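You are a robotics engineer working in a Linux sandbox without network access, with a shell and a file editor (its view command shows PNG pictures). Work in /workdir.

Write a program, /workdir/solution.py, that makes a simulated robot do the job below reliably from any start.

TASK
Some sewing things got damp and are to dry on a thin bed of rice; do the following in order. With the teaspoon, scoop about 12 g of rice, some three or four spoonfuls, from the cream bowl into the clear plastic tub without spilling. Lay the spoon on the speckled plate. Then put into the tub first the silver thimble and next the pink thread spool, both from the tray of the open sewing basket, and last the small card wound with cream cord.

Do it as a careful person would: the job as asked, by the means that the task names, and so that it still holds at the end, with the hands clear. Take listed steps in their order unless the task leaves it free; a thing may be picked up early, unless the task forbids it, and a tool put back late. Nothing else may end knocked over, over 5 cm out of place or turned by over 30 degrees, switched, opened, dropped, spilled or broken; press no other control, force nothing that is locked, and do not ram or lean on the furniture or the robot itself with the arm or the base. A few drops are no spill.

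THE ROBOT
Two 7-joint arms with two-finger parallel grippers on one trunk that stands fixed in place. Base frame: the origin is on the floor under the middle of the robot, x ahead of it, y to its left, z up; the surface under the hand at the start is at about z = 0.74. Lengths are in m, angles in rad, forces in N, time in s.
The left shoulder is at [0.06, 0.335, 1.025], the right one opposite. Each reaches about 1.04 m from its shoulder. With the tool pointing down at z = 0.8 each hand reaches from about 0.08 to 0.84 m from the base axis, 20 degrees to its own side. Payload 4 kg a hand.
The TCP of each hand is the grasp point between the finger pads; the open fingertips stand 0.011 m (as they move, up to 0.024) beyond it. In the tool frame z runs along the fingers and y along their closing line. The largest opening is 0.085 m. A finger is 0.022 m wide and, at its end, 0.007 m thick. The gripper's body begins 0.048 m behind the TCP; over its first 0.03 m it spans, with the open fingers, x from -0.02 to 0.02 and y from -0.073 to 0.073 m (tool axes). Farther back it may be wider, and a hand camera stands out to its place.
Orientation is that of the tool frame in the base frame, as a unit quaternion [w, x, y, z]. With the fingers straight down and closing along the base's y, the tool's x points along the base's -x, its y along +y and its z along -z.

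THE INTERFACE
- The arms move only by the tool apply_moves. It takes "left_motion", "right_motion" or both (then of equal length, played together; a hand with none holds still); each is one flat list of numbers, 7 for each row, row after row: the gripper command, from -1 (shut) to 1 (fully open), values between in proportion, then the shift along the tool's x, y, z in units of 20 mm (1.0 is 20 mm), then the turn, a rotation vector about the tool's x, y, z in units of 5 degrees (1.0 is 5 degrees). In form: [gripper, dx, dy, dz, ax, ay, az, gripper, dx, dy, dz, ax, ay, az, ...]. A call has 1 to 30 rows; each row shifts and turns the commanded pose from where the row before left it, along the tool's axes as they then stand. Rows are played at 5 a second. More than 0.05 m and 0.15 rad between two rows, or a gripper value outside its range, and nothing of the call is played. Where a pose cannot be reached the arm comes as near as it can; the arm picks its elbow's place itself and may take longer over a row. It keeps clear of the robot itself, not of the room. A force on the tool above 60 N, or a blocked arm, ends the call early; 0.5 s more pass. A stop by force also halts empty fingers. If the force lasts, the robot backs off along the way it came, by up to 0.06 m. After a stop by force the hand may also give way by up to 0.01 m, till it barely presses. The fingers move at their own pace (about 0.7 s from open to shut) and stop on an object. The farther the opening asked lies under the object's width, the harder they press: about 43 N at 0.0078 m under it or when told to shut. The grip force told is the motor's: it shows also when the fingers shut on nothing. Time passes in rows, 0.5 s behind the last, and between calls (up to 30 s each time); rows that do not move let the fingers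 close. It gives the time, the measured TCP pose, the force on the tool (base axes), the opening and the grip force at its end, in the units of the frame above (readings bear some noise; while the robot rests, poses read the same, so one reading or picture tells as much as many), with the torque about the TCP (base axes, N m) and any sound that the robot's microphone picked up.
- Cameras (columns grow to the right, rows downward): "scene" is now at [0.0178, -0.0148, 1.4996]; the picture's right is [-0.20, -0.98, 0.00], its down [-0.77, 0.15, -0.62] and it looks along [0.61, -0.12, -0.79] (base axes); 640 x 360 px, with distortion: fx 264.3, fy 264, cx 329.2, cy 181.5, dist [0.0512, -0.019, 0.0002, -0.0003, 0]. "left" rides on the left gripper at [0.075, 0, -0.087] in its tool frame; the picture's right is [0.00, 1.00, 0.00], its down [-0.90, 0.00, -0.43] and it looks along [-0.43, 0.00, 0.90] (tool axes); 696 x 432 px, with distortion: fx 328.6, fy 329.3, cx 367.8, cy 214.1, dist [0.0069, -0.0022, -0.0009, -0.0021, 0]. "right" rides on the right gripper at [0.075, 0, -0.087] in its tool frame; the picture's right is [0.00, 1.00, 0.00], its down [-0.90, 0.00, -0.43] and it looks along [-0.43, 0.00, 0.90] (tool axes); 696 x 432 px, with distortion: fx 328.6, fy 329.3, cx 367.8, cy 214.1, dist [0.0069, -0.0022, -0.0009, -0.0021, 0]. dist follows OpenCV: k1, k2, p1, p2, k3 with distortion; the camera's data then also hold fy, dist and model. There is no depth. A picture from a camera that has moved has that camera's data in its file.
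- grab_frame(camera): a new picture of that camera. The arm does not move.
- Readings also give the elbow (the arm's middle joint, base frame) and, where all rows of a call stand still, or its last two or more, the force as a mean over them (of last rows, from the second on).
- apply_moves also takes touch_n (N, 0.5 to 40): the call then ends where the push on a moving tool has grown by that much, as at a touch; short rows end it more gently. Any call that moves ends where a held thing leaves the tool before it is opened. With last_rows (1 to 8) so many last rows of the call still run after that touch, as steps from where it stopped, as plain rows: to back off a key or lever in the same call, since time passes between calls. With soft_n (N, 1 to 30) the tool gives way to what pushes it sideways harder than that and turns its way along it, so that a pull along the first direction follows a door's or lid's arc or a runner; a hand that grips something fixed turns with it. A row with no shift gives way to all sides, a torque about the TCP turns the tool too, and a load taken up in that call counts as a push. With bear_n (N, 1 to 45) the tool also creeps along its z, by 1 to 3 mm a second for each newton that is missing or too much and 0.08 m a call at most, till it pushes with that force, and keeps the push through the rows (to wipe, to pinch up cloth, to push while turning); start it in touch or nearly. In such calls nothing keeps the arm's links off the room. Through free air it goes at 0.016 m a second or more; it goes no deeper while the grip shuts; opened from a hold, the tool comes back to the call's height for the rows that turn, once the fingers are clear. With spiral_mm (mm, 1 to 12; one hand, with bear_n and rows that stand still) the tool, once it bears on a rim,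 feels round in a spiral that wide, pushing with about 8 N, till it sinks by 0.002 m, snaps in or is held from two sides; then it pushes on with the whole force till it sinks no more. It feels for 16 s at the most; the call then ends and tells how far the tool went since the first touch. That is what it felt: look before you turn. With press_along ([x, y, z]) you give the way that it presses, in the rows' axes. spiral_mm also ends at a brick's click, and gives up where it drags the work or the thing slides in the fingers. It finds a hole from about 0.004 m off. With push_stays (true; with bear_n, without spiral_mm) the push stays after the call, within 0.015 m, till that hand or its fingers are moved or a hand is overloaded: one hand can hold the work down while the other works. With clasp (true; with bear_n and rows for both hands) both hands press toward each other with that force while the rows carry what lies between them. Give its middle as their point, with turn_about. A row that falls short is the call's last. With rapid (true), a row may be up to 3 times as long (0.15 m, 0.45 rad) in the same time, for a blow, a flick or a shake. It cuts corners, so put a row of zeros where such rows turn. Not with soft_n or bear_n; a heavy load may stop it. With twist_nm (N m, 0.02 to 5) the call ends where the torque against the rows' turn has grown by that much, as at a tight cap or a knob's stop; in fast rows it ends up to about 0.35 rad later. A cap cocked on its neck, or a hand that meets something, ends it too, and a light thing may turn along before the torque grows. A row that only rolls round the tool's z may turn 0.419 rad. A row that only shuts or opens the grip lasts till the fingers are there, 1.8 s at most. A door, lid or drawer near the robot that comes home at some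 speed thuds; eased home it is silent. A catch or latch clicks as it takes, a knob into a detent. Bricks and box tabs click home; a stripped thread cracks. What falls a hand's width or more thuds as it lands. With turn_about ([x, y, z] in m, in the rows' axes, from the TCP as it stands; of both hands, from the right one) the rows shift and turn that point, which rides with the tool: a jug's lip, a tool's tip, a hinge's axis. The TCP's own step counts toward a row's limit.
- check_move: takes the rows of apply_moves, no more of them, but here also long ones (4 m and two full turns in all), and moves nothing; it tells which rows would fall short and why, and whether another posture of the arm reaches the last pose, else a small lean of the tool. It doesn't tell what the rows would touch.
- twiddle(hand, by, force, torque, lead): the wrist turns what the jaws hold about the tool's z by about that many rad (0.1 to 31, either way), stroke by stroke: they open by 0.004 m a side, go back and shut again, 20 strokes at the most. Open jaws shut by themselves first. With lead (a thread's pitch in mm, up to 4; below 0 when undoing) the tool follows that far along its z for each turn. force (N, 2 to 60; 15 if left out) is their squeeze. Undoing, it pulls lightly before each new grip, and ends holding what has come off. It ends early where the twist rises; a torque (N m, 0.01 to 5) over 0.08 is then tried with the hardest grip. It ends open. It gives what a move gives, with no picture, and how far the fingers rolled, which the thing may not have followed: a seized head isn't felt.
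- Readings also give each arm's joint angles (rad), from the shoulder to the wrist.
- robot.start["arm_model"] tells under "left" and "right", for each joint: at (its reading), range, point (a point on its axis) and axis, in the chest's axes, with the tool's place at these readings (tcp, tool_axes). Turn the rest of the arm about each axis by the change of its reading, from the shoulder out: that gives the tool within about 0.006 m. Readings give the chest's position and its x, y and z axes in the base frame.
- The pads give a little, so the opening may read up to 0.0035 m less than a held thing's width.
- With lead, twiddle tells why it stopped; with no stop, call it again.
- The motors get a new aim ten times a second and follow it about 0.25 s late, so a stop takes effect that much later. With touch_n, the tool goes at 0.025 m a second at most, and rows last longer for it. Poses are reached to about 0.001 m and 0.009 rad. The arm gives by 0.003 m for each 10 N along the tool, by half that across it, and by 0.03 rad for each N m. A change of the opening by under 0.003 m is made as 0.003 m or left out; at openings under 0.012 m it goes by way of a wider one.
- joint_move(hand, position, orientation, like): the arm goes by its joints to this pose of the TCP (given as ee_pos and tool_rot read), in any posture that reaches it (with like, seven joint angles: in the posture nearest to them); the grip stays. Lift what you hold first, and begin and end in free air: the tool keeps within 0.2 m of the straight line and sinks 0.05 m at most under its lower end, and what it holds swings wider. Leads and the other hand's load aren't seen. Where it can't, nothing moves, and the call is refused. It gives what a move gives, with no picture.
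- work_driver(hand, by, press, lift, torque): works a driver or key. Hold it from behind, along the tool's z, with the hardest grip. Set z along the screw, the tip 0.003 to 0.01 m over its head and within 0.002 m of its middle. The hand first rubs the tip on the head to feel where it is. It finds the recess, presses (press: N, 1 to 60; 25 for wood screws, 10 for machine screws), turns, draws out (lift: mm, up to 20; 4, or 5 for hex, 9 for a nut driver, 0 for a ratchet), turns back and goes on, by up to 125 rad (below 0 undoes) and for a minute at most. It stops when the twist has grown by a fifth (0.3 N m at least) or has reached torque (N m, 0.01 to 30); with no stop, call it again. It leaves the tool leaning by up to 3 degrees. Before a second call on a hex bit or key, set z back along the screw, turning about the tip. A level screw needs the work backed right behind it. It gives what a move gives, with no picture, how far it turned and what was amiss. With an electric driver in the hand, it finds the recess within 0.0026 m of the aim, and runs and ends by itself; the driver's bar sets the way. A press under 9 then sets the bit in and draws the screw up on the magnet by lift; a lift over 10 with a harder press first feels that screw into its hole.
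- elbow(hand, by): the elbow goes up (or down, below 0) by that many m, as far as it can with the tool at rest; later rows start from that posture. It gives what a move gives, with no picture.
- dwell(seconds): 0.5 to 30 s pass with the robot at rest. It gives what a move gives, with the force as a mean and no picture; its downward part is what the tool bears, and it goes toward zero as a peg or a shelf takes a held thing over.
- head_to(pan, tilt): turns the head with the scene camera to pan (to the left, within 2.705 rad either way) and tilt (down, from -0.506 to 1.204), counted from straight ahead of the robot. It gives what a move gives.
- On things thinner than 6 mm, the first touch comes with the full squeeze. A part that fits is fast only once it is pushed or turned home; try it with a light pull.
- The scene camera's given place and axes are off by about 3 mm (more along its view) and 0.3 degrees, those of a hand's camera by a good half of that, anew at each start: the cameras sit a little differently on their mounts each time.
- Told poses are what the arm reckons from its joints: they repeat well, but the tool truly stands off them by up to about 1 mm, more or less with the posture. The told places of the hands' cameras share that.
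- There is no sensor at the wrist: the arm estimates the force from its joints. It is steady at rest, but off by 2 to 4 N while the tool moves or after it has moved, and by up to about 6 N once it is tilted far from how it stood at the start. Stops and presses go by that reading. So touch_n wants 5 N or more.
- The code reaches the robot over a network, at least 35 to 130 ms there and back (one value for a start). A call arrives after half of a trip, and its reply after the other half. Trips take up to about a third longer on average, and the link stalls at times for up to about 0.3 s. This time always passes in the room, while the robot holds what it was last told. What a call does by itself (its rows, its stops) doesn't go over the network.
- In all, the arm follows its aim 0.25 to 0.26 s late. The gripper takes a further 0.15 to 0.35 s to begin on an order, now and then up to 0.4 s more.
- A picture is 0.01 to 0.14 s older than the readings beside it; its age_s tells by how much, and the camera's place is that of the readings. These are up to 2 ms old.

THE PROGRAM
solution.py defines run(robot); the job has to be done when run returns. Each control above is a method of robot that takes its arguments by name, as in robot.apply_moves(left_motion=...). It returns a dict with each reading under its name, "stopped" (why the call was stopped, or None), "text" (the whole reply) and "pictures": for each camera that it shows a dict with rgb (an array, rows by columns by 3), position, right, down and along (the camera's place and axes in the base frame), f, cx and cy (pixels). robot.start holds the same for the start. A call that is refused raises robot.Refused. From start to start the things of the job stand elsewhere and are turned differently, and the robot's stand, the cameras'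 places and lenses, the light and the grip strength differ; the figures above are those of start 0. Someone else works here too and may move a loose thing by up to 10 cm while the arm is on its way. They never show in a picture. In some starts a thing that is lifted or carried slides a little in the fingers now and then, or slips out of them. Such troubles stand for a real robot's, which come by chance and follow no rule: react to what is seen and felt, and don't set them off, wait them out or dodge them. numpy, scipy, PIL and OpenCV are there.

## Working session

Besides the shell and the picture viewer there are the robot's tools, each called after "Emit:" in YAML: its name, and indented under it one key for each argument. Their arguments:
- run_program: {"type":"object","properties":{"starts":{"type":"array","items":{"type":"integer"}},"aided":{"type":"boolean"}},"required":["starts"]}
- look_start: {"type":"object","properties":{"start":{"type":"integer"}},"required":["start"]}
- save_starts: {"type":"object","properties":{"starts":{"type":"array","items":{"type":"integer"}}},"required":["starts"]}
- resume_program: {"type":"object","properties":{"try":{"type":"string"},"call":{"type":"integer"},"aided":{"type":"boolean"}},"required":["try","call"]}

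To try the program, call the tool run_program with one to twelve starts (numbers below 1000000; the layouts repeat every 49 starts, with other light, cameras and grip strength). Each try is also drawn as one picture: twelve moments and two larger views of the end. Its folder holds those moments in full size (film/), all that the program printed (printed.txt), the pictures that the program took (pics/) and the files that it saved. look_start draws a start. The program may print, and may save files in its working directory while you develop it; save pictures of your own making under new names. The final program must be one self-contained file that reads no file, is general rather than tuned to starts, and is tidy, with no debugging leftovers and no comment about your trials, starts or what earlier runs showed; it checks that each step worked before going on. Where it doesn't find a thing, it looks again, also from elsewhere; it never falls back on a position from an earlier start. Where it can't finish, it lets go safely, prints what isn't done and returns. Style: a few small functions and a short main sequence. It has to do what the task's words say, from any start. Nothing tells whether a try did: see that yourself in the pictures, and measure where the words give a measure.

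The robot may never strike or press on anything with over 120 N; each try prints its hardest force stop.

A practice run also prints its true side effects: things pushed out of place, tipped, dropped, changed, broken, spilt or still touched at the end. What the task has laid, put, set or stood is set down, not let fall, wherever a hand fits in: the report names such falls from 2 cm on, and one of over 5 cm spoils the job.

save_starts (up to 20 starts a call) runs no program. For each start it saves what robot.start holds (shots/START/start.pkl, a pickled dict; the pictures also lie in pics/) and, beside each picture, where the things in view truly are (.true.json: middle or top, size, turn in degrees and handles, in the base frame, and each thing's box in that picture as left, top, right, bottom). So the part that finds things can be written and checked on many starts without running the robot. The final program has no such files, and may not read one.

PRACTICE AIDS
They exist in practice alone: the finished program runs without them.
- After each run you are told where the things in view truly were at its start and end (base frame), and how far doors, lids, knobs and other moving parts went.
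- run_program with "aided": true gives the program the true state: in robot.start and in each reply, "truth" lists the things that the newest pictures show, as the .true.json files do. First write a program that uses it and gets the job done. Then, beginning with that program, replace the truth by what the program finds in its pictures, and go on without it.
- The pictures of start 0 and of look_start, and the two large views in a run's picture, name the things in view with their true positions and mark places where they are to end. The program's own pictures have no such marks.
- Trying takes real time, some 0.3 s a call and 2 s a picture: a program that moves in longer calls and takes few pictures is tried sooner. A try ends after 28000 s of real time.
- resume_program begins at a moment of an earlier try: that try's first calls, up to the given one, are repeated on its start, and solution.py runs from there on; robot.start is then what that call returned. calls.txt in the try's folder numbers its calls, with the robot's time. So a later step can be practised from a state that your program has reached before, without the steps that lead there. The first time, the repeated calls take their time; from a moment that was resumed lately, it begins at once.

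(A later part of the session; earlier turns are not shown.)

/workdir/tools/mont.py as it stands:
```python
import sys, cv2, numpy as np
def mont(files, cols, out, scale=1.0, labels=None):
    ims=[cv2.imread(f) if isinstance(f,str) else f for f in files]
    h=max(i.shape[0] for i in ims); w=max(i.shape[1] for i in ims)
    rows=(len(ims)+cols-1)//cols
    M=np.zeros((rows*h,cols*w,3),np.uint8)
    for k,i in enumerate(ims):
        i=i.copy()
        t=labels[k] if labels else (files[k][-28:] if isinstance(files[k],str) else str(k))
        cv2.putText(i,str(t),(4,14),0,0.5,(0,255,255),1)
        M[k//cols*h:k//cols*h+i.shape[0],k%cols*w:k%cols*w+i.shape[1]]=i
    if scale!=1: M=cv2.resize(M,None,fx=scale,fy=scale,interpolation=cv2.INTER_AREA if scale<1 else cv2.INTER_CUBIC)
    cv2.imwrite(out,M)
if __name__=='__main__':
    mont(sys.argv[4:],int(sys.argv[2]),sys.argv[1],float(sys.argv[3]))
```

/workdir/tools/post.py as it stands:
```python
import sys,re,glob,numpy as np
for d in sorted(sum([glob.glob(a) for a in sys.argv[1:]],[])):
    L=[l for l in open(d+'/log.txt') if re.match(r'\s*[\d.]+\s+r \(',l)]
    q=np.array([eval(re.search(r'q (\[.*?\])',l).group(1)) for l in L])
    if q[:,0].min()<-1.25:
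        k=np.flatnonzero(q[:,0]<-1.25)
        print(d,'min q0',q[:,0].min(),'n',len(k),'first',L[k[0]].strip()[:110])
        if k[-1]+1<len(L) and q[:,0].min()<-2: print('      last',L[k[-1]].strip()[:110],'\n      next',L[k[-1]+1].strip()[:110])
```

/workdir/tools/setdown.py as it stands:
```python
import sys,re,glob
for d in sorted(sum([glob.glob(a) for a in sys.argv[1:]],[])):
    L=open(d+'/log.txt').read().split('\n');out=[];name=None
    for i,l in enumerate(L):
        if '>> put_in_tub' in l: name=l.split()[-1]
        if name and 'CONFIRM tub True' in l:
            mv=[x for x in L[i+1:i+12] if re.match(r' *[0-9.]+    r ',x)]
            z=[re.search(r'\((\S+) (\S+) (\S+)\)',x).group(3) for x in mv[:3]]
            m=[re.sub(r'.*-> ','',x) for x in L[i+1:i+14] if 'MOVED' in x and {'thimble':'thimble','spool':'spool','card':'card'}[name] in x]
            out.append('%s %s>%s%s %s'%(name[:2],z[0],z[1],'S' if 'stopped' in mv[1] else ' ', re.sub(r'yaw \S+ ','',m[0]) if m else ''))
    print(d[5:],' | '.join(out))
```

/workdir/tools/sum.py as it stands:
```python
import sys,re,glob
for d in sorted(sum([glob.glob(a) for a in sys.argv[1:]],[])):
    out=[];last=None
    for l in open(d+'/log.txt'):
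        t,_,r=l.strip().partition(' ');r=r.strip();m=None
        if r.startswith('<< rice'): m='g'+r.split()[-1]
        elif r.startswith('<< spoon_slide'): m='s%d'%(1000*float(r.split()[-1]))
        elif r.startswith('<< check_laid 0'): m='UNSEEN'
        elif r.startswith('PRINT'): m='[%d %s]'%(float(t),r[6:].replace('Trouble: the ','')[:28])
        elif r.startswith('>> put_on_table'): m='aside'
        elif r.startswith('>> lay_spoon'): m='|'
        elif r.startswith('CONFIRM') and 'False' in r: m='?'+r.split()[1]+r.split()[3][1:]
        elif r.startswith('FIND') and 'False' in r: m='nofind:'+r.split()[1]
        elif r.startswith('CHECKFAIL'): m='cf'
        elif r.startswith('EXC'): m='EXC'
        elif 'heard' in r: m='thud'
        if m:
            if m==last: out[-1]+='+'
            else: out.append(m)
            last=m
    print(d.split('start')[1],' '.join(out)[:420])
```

Emit:
run_program:
  starts: [58,69,78,91,49,50,51,53,54,56,57,59]
  aided: true

```text
start 58: the program ran to its end; ended at 449 s after 333 calls; force stops 0; side effects: none; picture: runs/033_start58/film.png
truly, at the start (base frame, m): teaspoon middle [0.289, -0.041, 0.747], turned -77.0 degrees; cereal bowl middle [0.59, -0.2, 0.774], turned 90.0 degrees; notions tub middle [0.77, -0.18, 0.765], turned 90.0 degrees; plate middle [0.359, -0.496, 0.753], turned 175.0 degrees; thimble middle [0.725, 0.375, 0.82], turned 90.0 degrees; thread spool middle [0.785, 0.35, 0.825], turned 90.0 degrees; card of piping cord middle [0.495, 0.018, 0.755], turned 79.0 degrees; drinking glass middle [0.405, -0.178, 0.814], turned 90.0 degrees; steam iron middle [0.66, 0.169, 0.863], turned -81.0 degrees; starch can cap middle [0.498, 0.342, 0.864], turned 100.0 degrees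; thread spool middle [0.65, 0.275, 0.825], turned 90.0 degrees; starch can middle [0.498, 0.342, 0.803], turned 100.0 degrees; steam iron cord middle [0.428, 0.272, 0.749]; thread spool middle [0.605, 0.362, 0.825], turned 90.0 degrees; notions tray middle [0.69, 0.319, 0.821], turned 90.0 degrees
truly, at the end (base frame, m): teaspoon middle [0.369, -0.485, 0.757], turned -120.0 degrees; cereal bowl middle [0.59, -0.2, 0.774], turned 90.0 degrees; notions tub middle [0.77, -0.179, 0.765], turned 91.0 degrees; plate middle [0.359, -0.496, 0.753], turned 175.0 degrees; thimble middle [0.747, -0.138, 0.756], turned 180.0 degrees; thread spool middle [0.789, -0.144, 0.761], turned 96.0 degrees; card of piping cord middle [0.774, -0.195, 0.763], turned 1.0 degrees; sewing basket lid middle [0.69, 0.461, 0.914], turned to 108.0 degrees (shut 0.0, open 108.0); starch can cap middle [0.498, 0.342, 0.864], turned 100.0 degrees; thread spool middle [0.605, 0.362, 0.825], turned 90.0 degrees; thread spool middle [0.65, 0.275, 0.825], turned 90.0 degrees; notions tray middle [0.69, 0.319, 0.821], turned 90.0 degrees; drinking glass middle [0.405, -0.178, 0.814], turned 90.0 degrees; starch can middle [0.498, 0.342, 0.803], turned 100.0 degrees; steam iron middle [0.66, 0.169, 0.863], turned -81.0 degrees; elastic roll middle [0.765, 0.272, 0.824], turned 90.0 degrees
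truly, parts that move: sewing basket lid turns from 0 (shut) to 108 (open) degrees: 108 at the start, 108 to 108 on the way, 108 at the end; steam iron heat dial turns from 0 (shut) to 270 (open) degrees: 0 at the start, 0 to 0 on the way, 0 at the end; basket handle turns from -116 (shut) to 116 (open) degrees: 116 at the start, 116 to 116 on the way, 116 at the end

start 69: the program ran to its end; ended at 429 s after 292 calls; force stops 0; side effects: none; picture: runs/033_start69/film.png
truly, at the start (base frame, m): teaspoon middle [0.356, -0.082, 0.747], turned 97.0 degrees; cereal bowl middle [0.64, -0.15, 0.774], turned 90.0 degrees; notions tub middle [0.82, -0.13, 0.765], turned 90.0 degrees; plate middle [0.413, -0.5, 0.753], turned -86.0 degrees; thread spool middle [0.835, 0.4, 0.825], turned 90.0 degrees; card of piping cord middle [0.529, 0.102, 0.755], turned -156.0 degrees; drinking glass middle [0.455, -0.128, 0.814], turned 90.0 degrees; starch can cap middle [0.548, 0.392, 0.864], turned 100.0 degrees; steam iron middle [0.71, 0.219, 0.863], turned -81.0 degrees; steam iron cord middle [0.478, 0.322, 0.749]; starch can middle [0.548, 0.392, 0.803], turned 100.0 degrees; thread spool middle [0.7, 0.325, 0.825], turned 90.0 degrees; thread spool middle [0.655, 0.412, 0.825], turned 90.0 degrees; steam iron plug middle [0.38, 0.557, 0.875], turned 0.0 degrees
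truly, at the end (base frame, m): teaspoon middle [0.414, -0.499, 0.754], turned -90.0 degrees; cereal bowl middle [0.64, -0.15, 0.774], turned 90.0 degrees; notions tub middle [0.816, -0.123, 0.765], turned 92.0 degrees; plate middle [0.413, -0.5, 0.753], turned -86.0 degrees; thread spool middle [0.836, -0.09, 0.761], turned -88.0 degrees; card of piping cord middle [0.82, -0.136, 0.763], turned -178.0 degrees; starch can cap middle [0.548, 0.392, 0.864], turned 100.0 degrees; sewing basket lid middle [0.74, 0.511, 0.914], turned to 108.0 degrees (shut 0.0, open 108.0); thread spool middle [0.653, 0.412, 0.825], turned 90.0 degrees; thread spool middle [0.699, 0.325, 0.825], turned 90.0 degrees; steam iron middle [0.71, 0.219, 0.863], turned -81.0 degrees; starch can middle [0.548, 0.392, 0.803], turned 100.0 degrees; notions tray middle [0.738, 0.369, 0.821], turned 90.0 degrees; drinking glass middle [0.455, -0.128, 0.814], turned 90.0 degrees; steam iron heat dial middle [0.713, 0.219, 0.828], turned to 0.0 degrees (shut 0.0, open 270.0); elastic roll middle [0.814, 0.323, 0.824], turned 90.0 degrees
truly, parts that move: sewing basket lid turns from 0 (shut) to 108 (open) degrees: 108 at the start, 108 to 108 on the way, 108 at the end; basket handle turns from -116 (shut) to 116 (open) degrees: 116 at the start, 116 to 116 on the way, 116 at the end; steam iron heat dial turns from 0 (shut) to 270 (open) degrees: 0 at the start, 0 to 0 on the way, 0 at the end

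start 78: the program ran to its end; ended at 445 s after 300 calls; force stops 0; side effects: none; picture: runs/033_start78/film.png
truly, at the start (base frame, m): teaspoon middle [0.25, -0.105, 0.747], turned 81.0 degrees; cereal bowl middle [0.54, -0.2, 0.774], turned 90.0 degrees; notions tub middle [0.72, -0.18, 0.765], turned 90.0 degrees; plate middle [0.319, -0.459, 0.753], turned 95.0 degrees; thimble middle [0.675, 0.375, 0.82], turned 90.0 degrees; thread spool middle [0.735, 0.35, 0.825], turned 90.0 degrees; card of piping cord middle [0.394, 0.04, 0.755], turned -145.0 degrees; steam iron middle [0.61, 0.168, 0.863], turned -81.0 degrees; drinking glass middle [0.355, -0.178, 0.814], turned 90.0 degrees; starch can cap middle [0.448, 0.342, 0.864], turned 100.0 degrees; thread spool middle [0.6, 0.275, 0.825], turned 90.0 degrees; starch can middle [0.448, 0.342, 0.803], turned 100.0 degrees; steam iron cord middle [0.378, 0.272, 0.749]; thread spool middle [0.555, 0.362, 0.825], turned 90.0 degrees; notions tray middle [0.64, 0.319, 0.821], turned 90.0 degrees; sewing pin middle [0.689, 0.102, 0.763], turned -86.0 degrees
truly, at the end (base frame, m): teaspoon middle [0.317, -0.457, 0.754], turned -119.0 degrees; cereal bowl middle [0.54, -0.2, 0.774], turned 90.0 degrees; notions tub middle [0.715, -0.186, 0.765], turned 94.0 degrees; plate middle [0.319, -0.459, 0.753], turned 95.0 degrees; thimble middle [0.685, -0.145, 0.756], turned 171.0 degrees; thread spool middle [0.737, -0.15, 0.762], turned 100.0 degrees; card of piping cord middle [0.719, -0.203, 0.764], turned -179.0 degrees; sewing basket lid middle [0.64, 0.46, 0.914], turned to 108.0 degrees (shut 0.0, open 108.0); starch can cap middle [0.448, 0.342, 0.864], turned 100.0 degrees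; thread spool middle [0.555, 0.362, 0.825], turned 90.0 degrees; thread spool middle [0.6, 0.275, 0.825], turned 90.0 degrees; notions tray middle [0.64, 0.319, 0.821], turned 90.0 degrees; elastic roll middle [0.715, 0.272, 0.824], turned 90.0 degrees; steam iron middle [0.61, 0.168, 0.863], turned -81.0 degrees; steam iron heat dial middle [0.613, 0.169, 0.828], turned to 0.0 degrees (shut 0.0, open 270.0); sewing basket middle [0.64, 0.319, 0.784], turned 90.0 degrees
truly, parts that move: sewing basket lid turns from 0 (shut) to 108 (open) degrees: 108 at the start, 108 to 108 on the way, 108 at the end; steam iron heat dial turns from 0 (shut) to 270 (open) degrees: 0 at the start, 0 to 0 on the way, 0 at the end; basket handle turns from -116 (shut) to 116 (open) degrees: 116 at the start, 116 to 116 on the way, 116 at the end

start 91: the program ran to its end; ended at 364 s after 257 calls; force stops 0; side effects: none; picture: runs/033_start91/film.png
truly, at the start (base frame, m): teaspoon middle [0.287, -0.132, 0.747], turned -102.0 degrees; cereal bowl middle [0.59, -0.2, 0.774], turned 90.0 degrees; notions tub middle [0.77, -0.18, 0.765], turned 90.0 degrees; plate middle [0.441, -0.454, 0.753], turned -173.0 degrees; thread spool middle [0.785, 0.35, 0.825], turned 90.0 degrees; card of piping cord middle [0.434, 0.009, 0.755], turned 125.0 degrees; starch can cap middle [0.498, 0.342, 0.864], turned 100.0 degrees; steam iron middle [0.66, 0.168, 0.863], turned -81.0 degrees; thread spool middle [0.65, 0.275, 0.825], turned 90.0 degrees; starch can middle [0.498, 0.342, 0.803], turned 100.0 degrees; thread spool middle [0.605, 0.362, 0.825], turned 90.0 degrees; drinking glass middle [0.405, -0.178, 0.814], turned 90.0 degrees; steam iron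 cord middle [0.428, 0.272, 0.749]; notions tray middle [0.69, 0.319, 0.821], turned 90.0 degrees; sewing basket lid middle [0.69, 0.46, 0.914], turned to 108.0 degrees (shut 0.0, open 108.0); sewing basket middle [0.69, 0.319, 0.784], turned 90.0 degrees
truly, at the end (base frame, m): teaspoon middle [0.441, -0.457, 0.753], turned -90.0 degrees; cereal bowl middle [0.59, -0.2, 0.774], turned 90.0 degrees; notions tub middle [0.767, -0.175, 0.765], turned 92.0 degrees; plate middle [0.441, -0.454, 0.753], turned -173.0 degrees; thimble middle [0.745, -0.134, 0.757], turned 170.0 degrees; thread spool middle [0.785, -0.143, 0.762], turned 92.0 degrees; card of piping cord middle [0.765, -0.19, 0.764], turned 177.0 degrees; sewing basket lid middle [0.69, 0.46, 0.914], turned to 108.0 degrees (shut 0.0, open 108.0); starch can cap middle [0.498, 0.342, 0.864], turned 100.0 degrees; thread spool middle [0.605, 0.362, 0.825], turned 90.0 degrees; thread spool middle [0.65, 0.275, 0.825], turned 90.0 degrees; notions tray middle [0.69, 0.319, 0.821], turned 90.0 degrees; drinking glass middle [0.405, -0.178, 0.814], turned 90.0 degrees; starch can middle [0.498, 0.342, 0.803], turned 100.0 degrees; steam iron middle [0.66, 0.168, 0.863], turned -81.0 degrees; elastic roll middle [0.765, 0.272, 0.824], turned 90.0 degrees
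truly, parts that move: sewing basket lid turns from 0 (shut) to 108 (open) degrees: 108 at the start, 108 to 108 on the way, 108 at the end; steam iron heat dial turns from 0 (shut) to 270 (open) degrees: 0 at the start, 0 to 0 on the way, 0 at the end; basket handle turns from -116 (shut) to 116 (open) degrees: 116 at the start, 116 to 116 on the way, 116 at the end

start 49: the program ran to its end; ended at 371 s after 261 calls; force stops 0; side effects: none; picture: runs/033_start49/film.png
truly, at the start (base frame, m): teaspoon middle [0.359, -0.006, 0.747], turned -86.0 degrees; cereal bowl middle [0.59, -0.2, 0.774], turned 90.0 degrees; notions tub middle [0.77, -0.18, 0.765], turned 90.0 degrees; plate middle [0.38, -0.452, 0.753], turned 84.0 degrees; thread spool middle [0.785, 0.35, 0.825], turned 90.0 degrees; card of piping cord middle [0.432, 0.009, 0.755], turned 17.0 degrees; drinking glass middle [0.405, -0.178, 0.814], turned 90.0 degrees; starch can cap middle [0.498, 0.342, 0.864], turned 100.0 degrees; steam iron middle [0.66, 0.168, 0.863], turned -81.0 degrees; starch can middle [0.498, 0.342, 0.803], turned 100.0 degrees; steam iron cord middle [0.428, 0.272, 0.749]; thread spool middle [0.65, 0.275, 0.825], turned 90.0 degrees; thread spool middle [0.605, 0.362, 0.825], turned 90.0 degrees; notions tray middle [0.69, 0.319, 0.821], turned 90.0 degrees; steam iron plug middle [0.33, 0.507, 0.875], turned 0.0 degrees; sewing basket lid middle [0.69, 0.46, 0.914], turned to 108.0 degrees (shut 0.0, open 108.0)
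truly, at the end (base frame, m): teaspoon middle [0.38, -0.449, 0.754], turned 90.0 degrees; cereal bowl middle [0.59, -0.2, 0.774], turned 90.0 degrees; notions tub middle [0.766, -0.175, 0.765], turned 93.0 degrees; plate middle [0.38, -0.452, 0.753], turned 84.0 degrees; thimble middle [0.746, -0.137, 0.758], turned 179.0 degrees; thread spool middle [0.785, -0.139, 0.762], turned 95.0 degrees; card of piping cord middle [0.765, -0.189, 0.762], turned 4.0 degrees; sewing basket lid middle [0.69, 0.46, 0.914], turned to 108.0 degrees (shut 0.0, open 108.0); starch can cap middle [0.498, 0.342, 0.864], turned 100.0 degrees; thread spool middle [0.605, 0.362, 0.825], turned 90.0 degrees; thread spool middle [0.65, 0.275, 0.825], turned 90.0 degrees; notions tray middle [0.69, 0.319, 0.821], turned 90.0 degrees; drinking glass middle [0.405, -0.178, 0.814], turned 90.0 degrees; starch can middle [0.498, 0.342, 0.803], turned 100.0 degrees; steam iron middle [0.66, 0.168, 0.863], turned -81.0 degrees; elastic roll middle [0.765, 0.272, 0.824], turned 90.0 degrees
truly, parts that move: sewing basket lid turns from 0 (shut) to 108 (open) degrees: 108 at the start, 108 to 108 on the way, 108 at the end; steam iron heat dial turns from 0 (shut) to 270 (open) degrees: 0 at the start, 0 to 0 on the way, 0 at the end; basket handle turns from -116 (shut) to 116 (open) degrees: 116 at the start, 116 to 116 on the way, 116 at the end

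start 50: the program ran to its end; ended at 365 s after 248 calls; force stops 0; side effects: none; picture: runs/033_start50/film.png
truly, at the start (base frame, m): teaspoon middle [0.446, 0.014, 0.747], turned -23.0 degrees; cereal bowl middle [0.59, -0.15, 0.774], turned 90.0 degrees; notions tub middle [0.77, -0.13, 0.765], turned 90.0 degrees; plate middle [0.564, -0.477, 0.753], turned -80.0 degrees; thimble middle [0.725, 0.425, 0.82], turned 90.0 degrees; card of piping cord middle [0.427, 0.122, 0.755], turned -167.0 degrees; steam iron middle [0.66, 0.218, 0.863], turned -81.0 degrees; starch can cap middle [0.498, 0.392, 0.864], turned 100.0 degrees; drinking glass middle [0.405, -0.128, 0.814], turned 90.0 degrees; thread spool middle [0.65, 0.325, 0.825], turned 90.0 degrees; starch can middle [0.498, 0.392, 0.803], turned 100.0 degrees; thread spool middle [0.605, 0.412, 0.825], turned 90.0 degrees; steam iron cord middle [0.428, 0.322, 0.749]; notions tray middle [0.69, 0.369, 0.821], turned 90.0 degrees; elastic roll middle [0.765, 0.322, 0.824], turned 90.0 degrees; sewing basket middle [0.69, 0.369, 0.784], turned 90.0 degrees
truly, at the end (base frame, m): teaspoon middle [0.566, -0.476, 0.754], turned -60.0 degrees; cereal bowl middle [0.59, -0.15, 0.774], turned 90.0 degrees; notions tub middle [0.77, -0.124, 0.765], turned 91.0 degrees; plate middle [0.564, -0.477, 0.753], turned -80.0 degrees; thimble middle [0.746, -0.084, 0.757], turned 170.0 degrees; thread spool middle [0.789, -0.091, 0.76], turned 91.0 degrees; card of piping cord middle [0.768, -0.137, 0.763], turned -179.0 degrees; starch can cap middle [0.498, 0.392, 0.864], turned 100.0 degrees; sewing basket lid middle [0.69, 0.51, 0.914], turned to 108.0 degrees (shut 0.0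, open 108.0); thread spool middle [0.65, 0.325, 0.825], turned 90.0 degrees; thread spool middle [0.605, 0.412, 0.825], turned 90.0 degrees; notions tray middle [0.69, 0.369, 0.821], turned 90.0 degrees; steam iron middle [0.66, 0.218, 0.863], turned -81.0 degrees; steam iron heat dial middle [0.663, 0.219, 0.828], turned to 0.0 degrees (shut 0.0, open 270.0); elastic roll middle [0.765, 0.322, 0.824], turned 90.0 degrees; starch can middle [0.498, 0.392, 0.803], turned 100.0 degrees
truly, parts that move: sewing basket lid turns from 0 (shut) to 108 (open) degrees: 108 at the start, 108 to 108 on the way, 108 at the end; steam iron heat dial turns from 0 (shut) to 270 (open) degrees: 0 at the start, 0 to 0 on the way, 0 at the end; basket handle turns from -116 (shut) to 116 (open) degrees: 116 at the start, 116 to 116 on the way, 116 at the end

start 51: the program ran to its end; ended at 398 s after 270 calls; force stops 0; side effects: none; picture: runs/033_start51/film.png
truly, at the start (base frame, m): teaspoon middle [0.358, -0.073, 0.747], turned 65.0 degrees; cereal bowl middle [0.64, -0.2, 0.774], turned 90.0 degrees; notions tub middle [0.82, -0.18, 0.765], turned 90.0 degrees; plate middle [0.404, -0.519, 0.753], turned -86.0 degrees; thread spool middle [0.835, 0.35, 0.825], turned 90.0 degrees; card of piping cord middle [0.563, -0.016, 0.755], turned -70.0 degrees; starch can cap middle [0.548, 0.342, 0.864], turned 100.0 degrees; steam iron middle [0.71, 0.169, 0.863], turned -81.0 degrees; drinking glass middle [0.455, -0.178, 0.814], turned 90.0 degrees; starch can middle [0.548, 0.342, 0.803], turned 100.0 degrees; thread spool middle [0.7, 0.275, 0.825], turned 90.0 degrees; steam iron cord middle [0.478, 0.272, 0.749]; thread spool middle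 [0.655, 0.362, 0.825], turned 90.0 degrees; notions tray middle [0.74, 0.319, 0.821], turned 90.0 degrees; sewing basket middle [0.74, 0.319, 0.784], turned 90.0 degrees; elastic roll middle [0.815, 0.272, 0.824], turned 90.0 degrees
truly, at the end (base frame, m): teaspoon middle [0.404, -0.509, 0.757], turned -90.0 degrees; cereal bowl middle [0.64, -0.2, 0.774], turned 90.0 degrees; notions tub middle [0.816, -0.172, 0.765], turned 94.0 degrees; plate middle [0.404, -0.519, 0.753], turned -86.0 degrees; thread spool middle [0.832, -0.139, 0.761], turned 108.0 degrees; card of piping cord middle [0.814, -0.188, 0.764], turned 4.0 degrees; starch can cap middle [0.548, 0.342, 0.864], turned 100.0 degrees; sewing basket lid middle [0.74, 0.461, 0.914], turned to 108.0 degrees (shut 0.0, open 108.0); thread spool middle [0.655, 0.362, 0.825], turned 90.0 degrees; drinking glass middle [0.455, -0.178, 0.814], turned 90.0 degrees; thread spool middle [0.7, 0.275, 0.825], turned 90.0 degrees; starch can middle [0.548, 0.342, 0.803], turned 100.0 degrees; notions tray middle [0.74, 0.319, 0.821], turned 90.0 degrees; steam iron middle [0.71, 0.169, 0.863], turned -81.0 degrees; steam iron plug middle [0.38, 0.507, 0.875], turned 0.0 degrees; sewing basket middle [0.74, 0.319, 0.784], turned 90.0 degrees
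truly, parts that move: sewing basket lid turns from 0 (shut) to 108 (open) degrees: 108 at the start, 108 to 108 on the way, 108 at the end; steam iron heat dial turns from 0 (shut) to 270 (open) degrees: 0 at the start, 0 to 0 on the way, 0 at the end; basket handle turns from -116 (shut) to 116 (open) degrees: 116 at the start, 116 to 116 on the way, 116 at the end

start 53: the program ran to its end; ended at 357 s after 256 calls; force stops 0; side effects: none; picture: runs/033_start53/film.png
truly, at the start (base frame, m): teaspoon middle [0.455, -0.045, 0.747], turned -1.0 degrees; cereal bowl middle [0.59, -0.2, 0.774], turned 90.0 degrees; notions tub middle [0.77, -0.18, 0.765], turned 90.0 degrees; plate middle [0.377, -0.544, 0.753], turned -8.0 degrees; thimble middle [0.725, 0.375, 0.82], turned 90.0 degrees; thread spool middle [0.785, 0.35, 0.825], turned 90.0 degrees; card of piping cord middle [0.499, 0.06, 0.755], turned 105.0 degrees; starch can cap middle [0.498, 0.342, 0.864], turned 100.0 degrees; steam iron middle [0.66, 0.169, 0.863], turned -81.0 degrees; thread spool middle [0.65, 0.275, 0.825], turned 90.0 degrees; drinking glass middle [0.405, -0.178, 0.814], turned 90.0 degrees; starch can middle [0.498, 0.342, 0.803], turned 100.0 degrees; thread spool middle [0.605, 0.362, 0.825], turned 90.0 degrees; steam iron cord middle [0.428, 0.272, 0.749]; notions tray middle [0.69, 0.319, 0.821], turned 90.0 degrees; sewing basket lid middle [0.69, 0.461, 0.914], turned to 108.0 degrees (shut 0.0, open 108.0)
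truly, at the end (base frame, m): teaspoon middle [0.38, -0.542, 0.755], turned -90.0 degrees; cereal bowl middle [0.59, -0.2, 0.774], turned 90.0 degrees; notions tub middle [0.768, -0.17, 0.765], turned 91.0 degrees; plate middle [0.377, -0.544, 0.753], turned -8.0 degrees; thimble middle [0.743, -0.125, 0.756], turned 156.0 degrees; thread spool middle [0.785, -0.138, 0.762], turned 91.0 degrees; card of piping cord middle [0.767, -0.184, 0.764], turned -179.0 degrees; sewing basket lid middle [0.69, 0.461, 0.914], turned to 108.0 degrees (shut 0.0, open 108.0); starch can cap middle [0.498, 0.342, 0.864], turned 100.0 degrees; thread spool middle [0.605, 0.362, 0.825], turned 90.0 degrees; thread spool middle [0.65, 0.275, 0.825], turned 90.0 degrees; notions tray middle [0.69, 0.319, 0.821], turned 90.0 degrees; drinking glass middle [0.405, -0.178, 0.814], turned 90.0 degrees; starch can middle [0.498, 0.342, 0.803], turned 100.0 degrees; steam iron middle [0.66, 0.169, 0.863], turned -81.0 degrees; elastic roll middle [0.765, 0.272, 0.824], turned 90.0 degrees
truly, parts that move: sewing basket lid turns from 0 (shut) to 108 (open) degrees: 108 at the start, 108 to 108 on the way, 108 at the end; steam iron heat dial turns from 0 (shut) to 270 (open) degrees: 0 at the start, 0 to 0 on the way, 0 at the end; basket handle turns from -116 (shut) to 116 (open) degrees: 116 at the start, 116 to 116 on the way, 116 at the end

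start 54: the program ran to its end; ended at 468 s after 320 calls; force stops 0; side effects: none; picture: runs/033_start54/film.png
truly, at the start (base frame, m): teaspoon middle [0.349, -0.142, 0.747], turned -70.0 degrees; cereal bowl middle [0.64, -0.2, 0.774], turned 90.0 degrees; notions tub middle [0.82, -0.18, 0.765], turned 90.0 degrees; plate middle [0.422, -0.459, 0.753], turned 107.0 degrees; thimble middle [0.775, 0.375, 0.82], turned 90.0 degrees; thread spool middle [0.835, 0.35, 0.825], turned 90.0 degrees; card of piping cord middle [0.508, 0.032, 0.755], turned 169.0 degrees; starch can cap middle [0.548, 0.342, 0.864], turned 100.0 degrees; steam iron middle [0.71, 0.169, 0.863], turned -81.0 degrees; drinking glass middle [0.455, -0.178, 0.814], turned 90.0 degrees; thread spool middle [0.7, 0.275, 0.825], turned 90.0 degrees; starch can middle [0.548, 0.342, 0.803], turned 100.0 degrees; steam iron cord middle [0.478, 0.272, 0.749]; thread spool middle [0.655, 0.362, 0.825], turned 90.0 degrees; notions tray middle [0.74, 0.319, 0.821], turned 90.0 degrees; sewing basket middle [0.74, 0.319, 0.784], turned 90.0 degrees
truly, at the end (base frame, m): teaspoon middle [0.419, -0.465, 0.756], turned 91.0 degrees; cereal bowl middle [0.64, -0.2, 0.774], turned 90.0 degrees; notions tub middle [0.816, -0.175, 0.765], turned 94.0 degrees; plate middle [0.422, -0.459, 0.753], turned 107.0 degrees; thread spool middle [0.832, -0.14, 0.762], turned 81.0 degrees; card of piping cord middle [0.813, -0.191, 0.762], turned -178.0 degrees; starch can cap middle [0.548, 0.342, 0.864], turned 100.0 degrees; sewing basket lid middle [0.74, 0.461, 0.914], turned to 108.0 degrees (shut 0.0, open 108.0); thread spool middle [0.655, 0.362, 0.825], turned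 90.0 degrees; drinking glass middle [0.455, -0.178, 0.814], turned 90.0 degrees; thread spool middle [0.7, 0.275, 0.825], turned 90.0 degrees; starch can middle [0.548, 0.342, 0.803], turned 100.0 degrees; notions tray middle [0.74, 0.319, 0.821], turned 90.0 degrees; steam iron middle [0.71, 0.169, 0.863], turned -81.0 degrees; steam iron heat dial middle [0.713, 0.169, 0.828], turned to 0.0 degrees (shut 0.0, open 270.0); steam iron plug middle [0.38, 0.507, 0.875], turned 0.0 degrees
truly, parts that move: sewing basket lid turns from 0 (shut) to 108 (open) degrees: 108 at the start, 108 to 108 on the way, 108 at the end; steam iron heat dial turns from 0 (shut) to 270 (open) degrees: 0 at the start, 0 to 0 on the way, 0 at the end; basket handle turns from -116 (shut) to 116 (open) degrees: 116 at the start, 116 to 116 on the way, 116 at the end

start 56: the program ran to its end; ended at 407 s after 271 calls; force stops 0; side effects: none; picture: runs/033_start56/film.png
truly, at the start (base frame, m): teaspoon middle [0.337, 0.01, 0.747], turned 60.0 degrees; cereal bowl middle [0.59, -0.15, 0.774], turned 90.0 degrees; notions tub middle [0.77, -0.13, 0.765], turned 90.0 degrees; plate middle [0.373, -0.375, 0.753], turned 19.0 degrees; thimble middle [0.725, 0.425, 0.82], turned 90.0 degrees; thread spool middle [0.785, 0.4, 0.825], turned 90.0 degrees; card of piping cord middle [0.5, 0.085, 0.755], turned -144.0 degrees; drinking glass middle [0.405, -0.128, 0.814], turned 90.0 degrees; starch can cap middle [0.498, 0.392, 0.864], turned 100.0 degrees; steam iron middle [0.66, 0.219, 0.863], turned -81.0 degrees; steam iron cord middle [0.428, 0.322, 0.749]; starch can middle [0.498, 0.392, 0.803], turned 100.0 degrees; thread spool middle [0.65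, 0.325, 0.825], turned 90.0 degrees; thread spool middle [0.605, 0.412, 0.825], turned 90.0 degrees; notions tray middle [0.69, 0.369, 0.821], turned 90.0 degrees; steam iron plug middle [0.33, 0.557, 0.875], turned 0.0 degrees
truly, at the end (base frame, m): teaspoon middle [0.377, -0.362, 0.757], turned -90.0 degrees; cereal bowl middle [0.59, -0.15, 0.774], turned 90.0 degrees; notions tub middle [0.768, -0.121, 0.765], turned 91.0 degrees; plate middle [0.373, -0.375, 0.753], turned 19.0 degrees; thimble middle [0.755, -0.083, 0.757], turned 8.0 degrees; thread spool middle [0.791, -0.089, 0.761], turned 67.0 degrees; card of piping cord middle [0.769, -0.135, 0.763], turned -180.0 degrees; starch can cap middle [0.498, 0.392, 0.864], turned 100.0 degrees; sewing basket lid middle [0.69, 0.511, 0.914], turned to 108.0 degrees (shut 0.0, open 108.0); thread spool middle [0.65, 0.325, 0.825], turned 90.0 degrees; thread spool middle [0.605, 0.412, 0.825], turned 90.0 degrees; steam iron middle [0.66, 0.219, 0.863], turned -81.0 degrees; notions tray middle [0.69, 0.369, 0.821], turned 90.0 degrees; steam iron heat dial middle [0.663, 0.219, 0.828], turned to 0.0 degrees (shut 0.0, open 270.0); elastic roll middle [0.765, 0.322, 0.824], turned 90.0 degrees; starch can middle [0.498, 0.392, 0.803], turned 100.0 degrees
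truly, parts that move: sewing basket lid turns from 0 (shut) to 108 (open) degrees: 108 at the start, 108 to 108 on the way, 108 at the end; steam iron heat dial turns from 0 (shut) to 270 (open) degrees: 0 at the start, 0 to 0 on the way, 0 at the end; basket handle turns from -116 (shut) to 116 (open) degrees: 116 at the start, 116 to 116 on the way, 116 at the end

start 57: the program ran to its end; ended at 716 s after 602 calls; force stops 0; side effects: pint glass tipped; spilled 88 ml or g; pint glass was pushed out of place; something was spilt; picture: runs/033_start57/film.png
truly, at the start (base frame, m): teaspoon middle [0.415, 0.053, 0.747], turned 11.0 degrees; cereal bowl middle [0.64, -0.15, 0.774], turned 90.0 degrees; notions tub middle [0.82, -0.13, 0.765], turned 90.0 degrees; plate middle [0.441, -0.44, 0.753], turned 28.0 degrees; card of piping cord middle [0.563, -0.02, 0.755], turned -9.0 degrees; drinking glass middle [0.455, -0.128, 0.814], turned 90.0 degrees; starch can cap middle [0.548, 0.392, 0.864], turned 100.0 degrees; steam iron middle [0.71, 0.219, 0.863], turned -81.0 degrees; steam iron cord middle [0.478, 0.322, 0.749]; starch can middle [0.548, 0.392, 0.803], turned 100.0 degrees; thread spool middle [0.7, 0.325, 0.825], turned 90.0 degrees; thread spool middle [0.655, 0.412, 0.825], turned 90.0 degrees; steam iron plug middle [0.38, 0.557, 0.875], turned 0.0 degrees; notions tray middle [0.74, 0.369, 0.821], turned 90.0 degrees
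truly, at the end (base frame, m): teaspoon middle [0.44, -0.44, 0.754], turned -90.0 degrees; cereal bowl middle [0.64, -0.15, 0.774], turned 90.0 degrees; notions tub middle [0.814, -0.124, 0.765], turned 94.0 degrees; plate middle [0.441, -0.44, 0.753], turned 28.0 degrees; thread spool middle [0.832, -0.091, 0.761], turned 76.0 degrees; card of piping cord middle [0.812, -0.14, 0.765], turned 3.0 degrees; starch can cap middle [0.548, 0.392, 0.864], turned 100.0 degrees; sewing basket lid middle [0.74, 0.511, 0.914], turned to 108.0 degrees (shut 0.0, open 108.0); thread spool middle [0.655, 0.412, 0.825], turned 90.0 degrees; thread spool middle [0.7, 0.325, 0.825], turned 90.0 degrees; steam iron middle [0.71, 0.219, 0.863], turned -81.0 degrees; starch can middle [0.548, 0.392, 0.803], turned 100.0 degrees; notions tray middle [0.74, 0.369, 0.821], turned 90.0 degrees; elastic roll middle [0.815, 0.322, 0.824], turned 90.0 degrees; sewing basket middle [0.74, 0.369, 0.784], turned 90.0 degrees; drinking glass middle [0.475, -0.073, 0.776], turned -160.0 degrees
truly, parts that move: sewing basket lid turns from 0 (shut) to 108 (open) degrees: 108 at the start, 108 to 108 on the way, 108 at the end; steam iron heat dial turns from 0 (shut) to 270 (open) degrees: 0 at the start, 0 to 0 on the way, 0 at the end; basket handle turns from -116 (shut) to 116 (open) degrees: 116 at the start, 116 to 116 on the way, 116 at the end

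start 59: the program ran to its end; ended at 399 s after 323 calls; force stops 1, the hardest at 60 N; side effects: none; picture: runs/033_start59/film.png
truly, at the start (base frame, m): teaspoon middle [0.475, -0.023, 0.747], turned -98.0 degrees; cereal bowl middle [0.64, -0.2, 0.774], turned 90.0 degrees; notions tub middle [0.82, -0.18, 0.765], turned 90.0 degrees; plate middle [0.451, -0.432, 0.753], turned 170.0 degrees; thimble middle [0.775, 0.375, 0.82], turned 90.0 degrees; thread spool middle [0.835, 0.35, 0.825], turned 90.0 degrees; card of piping cord middle [0.548, 0.042, 0.755], turned -168.0 degrees; starch can cap middle [0.548, 0.342, 0.864], turned 100.0 degrees; steam iron middle [0.71, 0.169, 0.863], turned -81.0 degrees; drinking glass middle [0.455, -0.178, 0.814], turned 90.0 degrees; thread spool middle [0.7, 0.275, 0.825], turned 90.0 degrees; starch can middle [0.548, 0.342, 0.803], turned 100.0 degrees; steam iron cord middle [0.478, 0.272, 0.749]; thread spool middle [0.655, 0.362, 0.825], turned 90.0 degrees; notions tray middle [0.74, 0.319, 0.821], turned 90.0 degrees; sewing basket middle [0.74, 0.319, 0.784], turned 90.0 degrees
truly, at the end (base frame, m): teaspoon middle [0.453, -0.432, 0.754], turned -61.0 degrees; cereal bowl middle [0.64, -0.2, 0.774], turned 90.0 degrees; notions tub middle [0.817, -0.175, 0.765], turned 91.0 degrees; plate middle [0.451, -0.432, 0.753], turned 170.0 degrees; thread spool middle [0.826, 0.379, 0.825], turned 90.0 degrees; card of piping cord middle [0.548, 0.042, 0.755], turned -168.0 degrees; starch can cap middle [0.548, 0.342, 0.864], turned 100.0 degrees; sewing basket lid middle [0.74, 0.461, 0.914], turned to 108.0 degrees (shut 0.0, open 108.0); thread spool middle [0.655,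 0.362, 0.825], turned 90.0 degrees; drinking glass middle [0.455, -0.178, 0.814], turned 90.0 degrees; thread spool middle [0.7, 0.275, 0.825], turned 90.0 degrees; starch can middle [0.548, 0.342, 0.803], turned 100.0 degrees; notions tray middle [0.74, 0.319, 0.821], turned 90.0 degrees; steam iron middle [0.71, 0.169, 0.863], turned -81.0 degrees; steam iron heat dial middle [0.713, 0.169, 0.828], turned to 0.0 degrees (shut 0.0, open 270.0); steam iron plug middle [0.38, 0.507, 0.875], turned 0.0 degrees
truly, parts that move: sewing basket lid turns from 0 (shut) to 108 (open) degrees: 108 at the start, 108 to 108 on the way, 108 at the end; steam iron heat dial turns from 0 (shut) to 270 (open) degrees: 0 at the start, 0 to 0 on the way, 0 at the end; basket handle turns from -116 (shut) to 116 (open) degrees: 116 at the start, 116 to 116 on the way, 116 at the end
```

```bash
cd /workdir && python tools/sum.py 'runs/033*'; python tools/setdown.py 'runs/033*'; python tools/post.py 'runs/033*'
```

```text
49 aside g5.4 s1 g9.4 s2 g12.5 | aside+
50 g4.5 s1 g7.4 s1 g11.2 | aside+
51 aside g4.2 s5 g8.5 s7 g11.0 | aside nofind:thimble [307 The thimble was set down, bu] aside
53 g4.5 s1 g8.6 s1 g12.2 | aside+
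54 g4.9 s11 g9.8 s22 aside s9 [208 spoon did not change hands.] g10.1 s3 aside g11.2 | aside+
56 aside g5.1 s5 g9.0 s6 g13.3 | aside+
57 nofind:card nofind:tub nofind:tray nofind:card nofind:tray [178 Trouble: not found: card, sp] nofind:glass nofind:tray nofind:tub nofind:tray nofind:card [366 Trouble: not found: card.] nofind:glass g4.7 s4 g9.1 s5 g11.7 | aside+
58 g4.8 s4 g8.7 s8 g11.0 | ?thimble.08 aside+ [377 right arm was held up.] [380 card slipped out.] nofind:card++++
59 aside g5.3 s4 g7.6 s5 g12.5 | aside ?spool.03 [302 left hand has no room.] [310 left hand has no room.] nofind:spool+++ cf [336 left arm was held up.] nofind:spool+++ cf+++ nofind:spool++ [379 spool is not to be seen.] [388 left hand has no room.] [396 left hand has no room.] [399 Not done: spool into the tub]
69 aside g4.9 s2 g8.1 s1 g11.7 | aside [320 spool was missed.] aside
78 ?spoon.22 aside g4.9 s7 g8.9 s4 g12.2 | ?thimble.07 aside+
91 g4.9 s4 g8.6 s2 g12.4 | aside+
033_start49 th 850>804  (747 -143 758) tilt 10 | sp 859>815  (785 -138 762) tilt 7 | ca 848>805  (765 -189 762) tilt 4
033_start50 th 848>805  (746 -88 757) tilt 18 | sp 862>816  (789 -90 760) tilt 6 | ca 849>803  (768 -137 763) tilt 2
033_start51 th 851>805  (791 -127 756) tilt 13 | sp 860>816  (832 -138 761) tilt 11 | ca 850>804  (814 -188 764) tilt 6
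033_start53 th 849>804  (750 -137 758) tilt 10 | sp 861>814  (785 -138 762) tilt 6 | ca 848>804  (767 -184 764) tilt 6
033_start54 th 849>806  (795 -139 758) tilt 7 | sp 860>815  (832 -137 762) tilt 8 | ca 849>804  (813 -191 762) tilt 6
033_start56 th 851>806  (756 -89 757) tilt 0 | sp 861>817  (792 -88 761) tilt 10 | ca 849>805  (769 -135 763) tilt 4
033_start57 th 852>806  (798 -89 757) tilt 2 | sp 860>815  (833 -89 761) tilt 9 | ca 849>805  (812 -140 765) tilt 4
033_start58 th 850>807  (749 -140 757) tilt 14 | sp 861>814  (789 -143 761) tilt 5 | ca 849>805  (775 -195 763) tilt 6
033_start59 th 851>806  (803 -139 759) tilt 7
033_start69 th 850>805  (800 -87 757) tilt 0 | sp 861>815  (837 -87 761) tilt 7 | ca 849>803  (820 -136 763) tilt 3
033_start78 th 849>805  (688 -139 756) tilt 12 | sp 860>815  (738 -143 762) tilt 8 | ca 850>804  (719 -203 764) tilt 4
033_start91 th 850>808  (746 -137 758) tilt 19 | sp 861>815  (786 -142 762) tilt 6 | ca 848>805  (765 -190 764) tilt 5
runs/033_start49 min q0 -1.3 n 2 first 213.4    r (379 -483 883) yaw 90 gap 0.0081 elb (132 -580 1356) q [-1.3, 0.7, -0.8, 1.8, 0.1, 1.0, 2.0]
runs/033_start54 min q0 -1.3 n 4 first 295.1    r (421 -486 885) yaw 90 gap 0.0075 elb (134 -642 1297) q [-1.3, 0.9, -1.1, 1.7, 0.4, 1.1, 1.7]
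```

```bash
cd /workdir && grep -v "^ *[0-9.]*    [lr] " runs/033_start57/log.txt | cut -c1-110 | head -64; ls runs/033_start57/*.pkl | head -20 | tr '\n' ' '
```

```text
   0.0 >> survey
  51.9 FIND bowl True 0.92 (-3 -2) cpu 0
  51.9 FIND tub True 0.67 (-5 -3) -0 cpu 1
  51.9 FIND plate True 0.91 (-1 -2) cpu 0
  51.9 FIND spoon True 0.58 (-0 -3) 1 cpu 5
  51.9 FIND card False ()  cpu 1
  51.9 FIND glass True 0.15 (1 -4) cpu 1
  51.9 FIND tray True 0.43 (1 -2) 0 cpu 5
 115.7 FIND bowl True 0.93 (-3 -2) cpu 0
 115.7 FIND tub False ()  cpu 1
 115.7 FIND plate True 0.77 (-1 0) cpu 0
 115.7 FIND spoon True 0.49 (-0 -3) -0 cpu 5
 115.7 FIND card True 0.36 (-2 -3) 1 cpu 1
 115.7 FIND glass True 0.16 (-1 -5) cpu 1
 115.7 FIND tray False ()  cpu 3
 178.3 FIND bowl True 0.81 (-5 -2) cpu 0
 178.3 FIND tub True 0.62 (-6 -3) 0 cpu 1
 178.3 FIND plate True 0.79 (-3 -2) cpu 0
 178.3 FIND spoon True 0.59 (-1 -3) 1 cpu 5
 178.3 FIND card False ()  cpu 1
 178.3 FIND glass True 0.17 (-1 -4) cpu 1
 178.3 FIND tray False ()  cpu 4
 178.3 PRINT Trouble: not found: card, spool, thimble, tray.
 178.3 >> survey
 240.8 FIND bowl True 0.93 (-3 -2) cpu 0
 240.8 FIND tub True 0.63 (-5 -3) 0 cpu 1
 240.8 FIND plate True 0.90 (-1 -2) cpu 0
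 240.8 FIND spoon True 0.57 (-0 -3) 1 cpu 5
 240.8 FIND card True 0.33 (-2 -3) -0 cpu 1
 240.8 FIND glass False ()  cpu 0
 240.8 FIND tray False ()  cpu 3
 301.0 FIND bowl True 0.91 (-3 -2) cpu 0
 301.0 FIND tub False ()  cpu 1
 301.0 FIND plate True 0.76 (-1 -2) cpu 0
 301.0 FIND spoon True 0.59 (-0 -3) -0 cpu 6
 301.0 FIND card True 0.40 (-2 -3) 3 cpu 2
 301.0 FIND glass True 0.16 (3 -2) cpu 1
 301.0 FIND tray False ()  cpu 5
 366.0 FIND bowl True 0.77 (-4 -2) cpu 0
 366.0 FIND tub True 0.59 (-6 -3) -0 cpu 1
 366.0 FIND plate True 0.77 (-3 -2) cpu 0
 366.0 FIND spoon True 0.57 (-1 -3) 1 cpu 6
 366.0 FIND card False ()  cpu 1
 366.0 FIND glass True 0.18 (-2 -5) cpu 1
 366.0 FIND tray True 0.51 (2 -3) 0 cpu 5
 366.0 PRINT Trouble: not found: card.
 366.0 >> survey
 428.7 FIND bowl True 0.96 (-3 -2) cpu 0
 428.7 FIND tub True 0.33 (-6 -3) -0 cpu 1
 428.7 FIND plate True 0.88 (-1 -2) cpu 0
 428.7 FIND spoon True 0.59 (-1 -3) 1 cpu 5
 428.7 FIND card True 0.31 (-2 -3) -0 cpu 1
 428.7 FIND glass False ()  cpu 1
 428.7 FIND tray True 0.44 (4 -2) 0 cpu 4
 428.7 >> pick spoon
 452.1 MOVED drinking glass (455 -128 814) -> (475 -73 776) yaw -160.0 tilt 85
 452.1 CONFIRM spoon True 0.25 (-6 -1) 1
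 457.9 >> scoop
 460.7 INHAND 127 spoon off (6 -0 0) tilt 0 vs 0
 460.7 CONFIRM bowl True 0.91 (-2 1)
 475.6 >> pour tub
 479.1 INHAND 128 spoon off (6 -0 0) tilt 0 vs 0
 479.1 CONFIRM tub True 0.59 (-2 2) -0
 489.3 INHAND 129 spoon off (6 -0 -0) tilt 25 vs 25
runs/033_start57/v00_survey.pkl runs/033_start57/v01_survey.pkl runs/033_start57/v02_survey.pkl runs/033_start57/v03_survey.pkl runs/033_start57/v04_survey.pkl runs/033_start57/v05_survey.pkl runs/033_start57/v06_survey.pkl runs/033_start57/v07_survey.pkl runs/033_start57/v08_survey.pkl runs/033_start57/v09_survey.pkl runs/033_start57/v100_survey.pkl runs/033_start57/v101_survey.pkl runs/033_start57/v102_survey.pkl runs/033_start57/v103_survey.pkl runs/033_start57/v104_survey.pkl runs/033_start57/v105_survey.pkl runs/033_start57/v106_survey.pkl runs/033_start57/v107_survey.pkl runs/033_start57/v108_survey.pkl runs/033_start57/v109_survey.pkl 
```

```bash
cd /workdir && cat tools/vp.py dev/load.py | head -60; python tools/vp.py view/s.png 3 0.6 runs/033_start57/v0[02468]_survey.pkl runs/033_start57/v1[0246]_survey.pkl
```

```text
import sys,pickle,glob,cv2
sys.path.insert(0,'/workdir/tools')
from mont import mont
out,cols,scale=sys.argv[1],int(sys.argv[2]),float(sys.argv[3])
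fs=sys.argv[4:]
mont([pickle.load(open(f,'rb'))['pic']['rgb'][...,::-1].copy() for f in fs],cols,out,scale,[f[-30:] for f in fs])
import sys,pickle,glob,time,os
sys.path.insert(0,'/workdir/tools')
from mont import mont
for _p in sorted(glob.glob('/workdir/dev/p[0-9]_*.py')):
    exec(compile(open(_p).read(),_p,'exec'))
np.set_printoptions(precision=4,suppress=True,linewidth=170)
NAMES={'bowl':'cereal bowl','tub':'notions tub','plate':'plate','glass':'drinking glass','spoon':'teaspoon','card':'card of piping cord','spool':'thread spool','thimble':'thimble'}
def V(f):
    d=pickle.load(open(f,'rb'))
    p={k:(np.array(v) if isinstance(v,list) else v) for k,v in d['pic'].items()}
    p=prepared(p,d['pose'],d['opening']);p.update(known=d.get('known'),truth=d.get('truth'),pose=d['pose'],file=f,tag=d['tag'],opening=d['opening'])
    return p
def Vs(pat): return [V(f) for f in sorted(glob.glob(pat))]
def overlay(p,sh,pose,zoom=None):
    im=p['rgb'][...,::-1].astype(np.uint8).copy()
    uv=project(p,apply(pose,sh['marks'][sh['marks'][:,6]==0,:3]))
    if zoom:
        c=uv.mean(0);r=max(np.abs(uv-c).max()*1.5,20);s=zoom/2/r
        im=cv2.warpAffine(im,np.float32([[s,0,zoom/2-c[0]*s],[0,s,zoom/2-c[1]*s]]),(zoom,zoom),flags=cv2.INTER_CUBIC)
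        uv=(uv-c)*s+zoom/2
    for u,v in uv[::2]:
        cv2.circle(im,(int(round(u)),int(round(v))),1 if zoom else 0,(0,255,0),-1)
    return im
```

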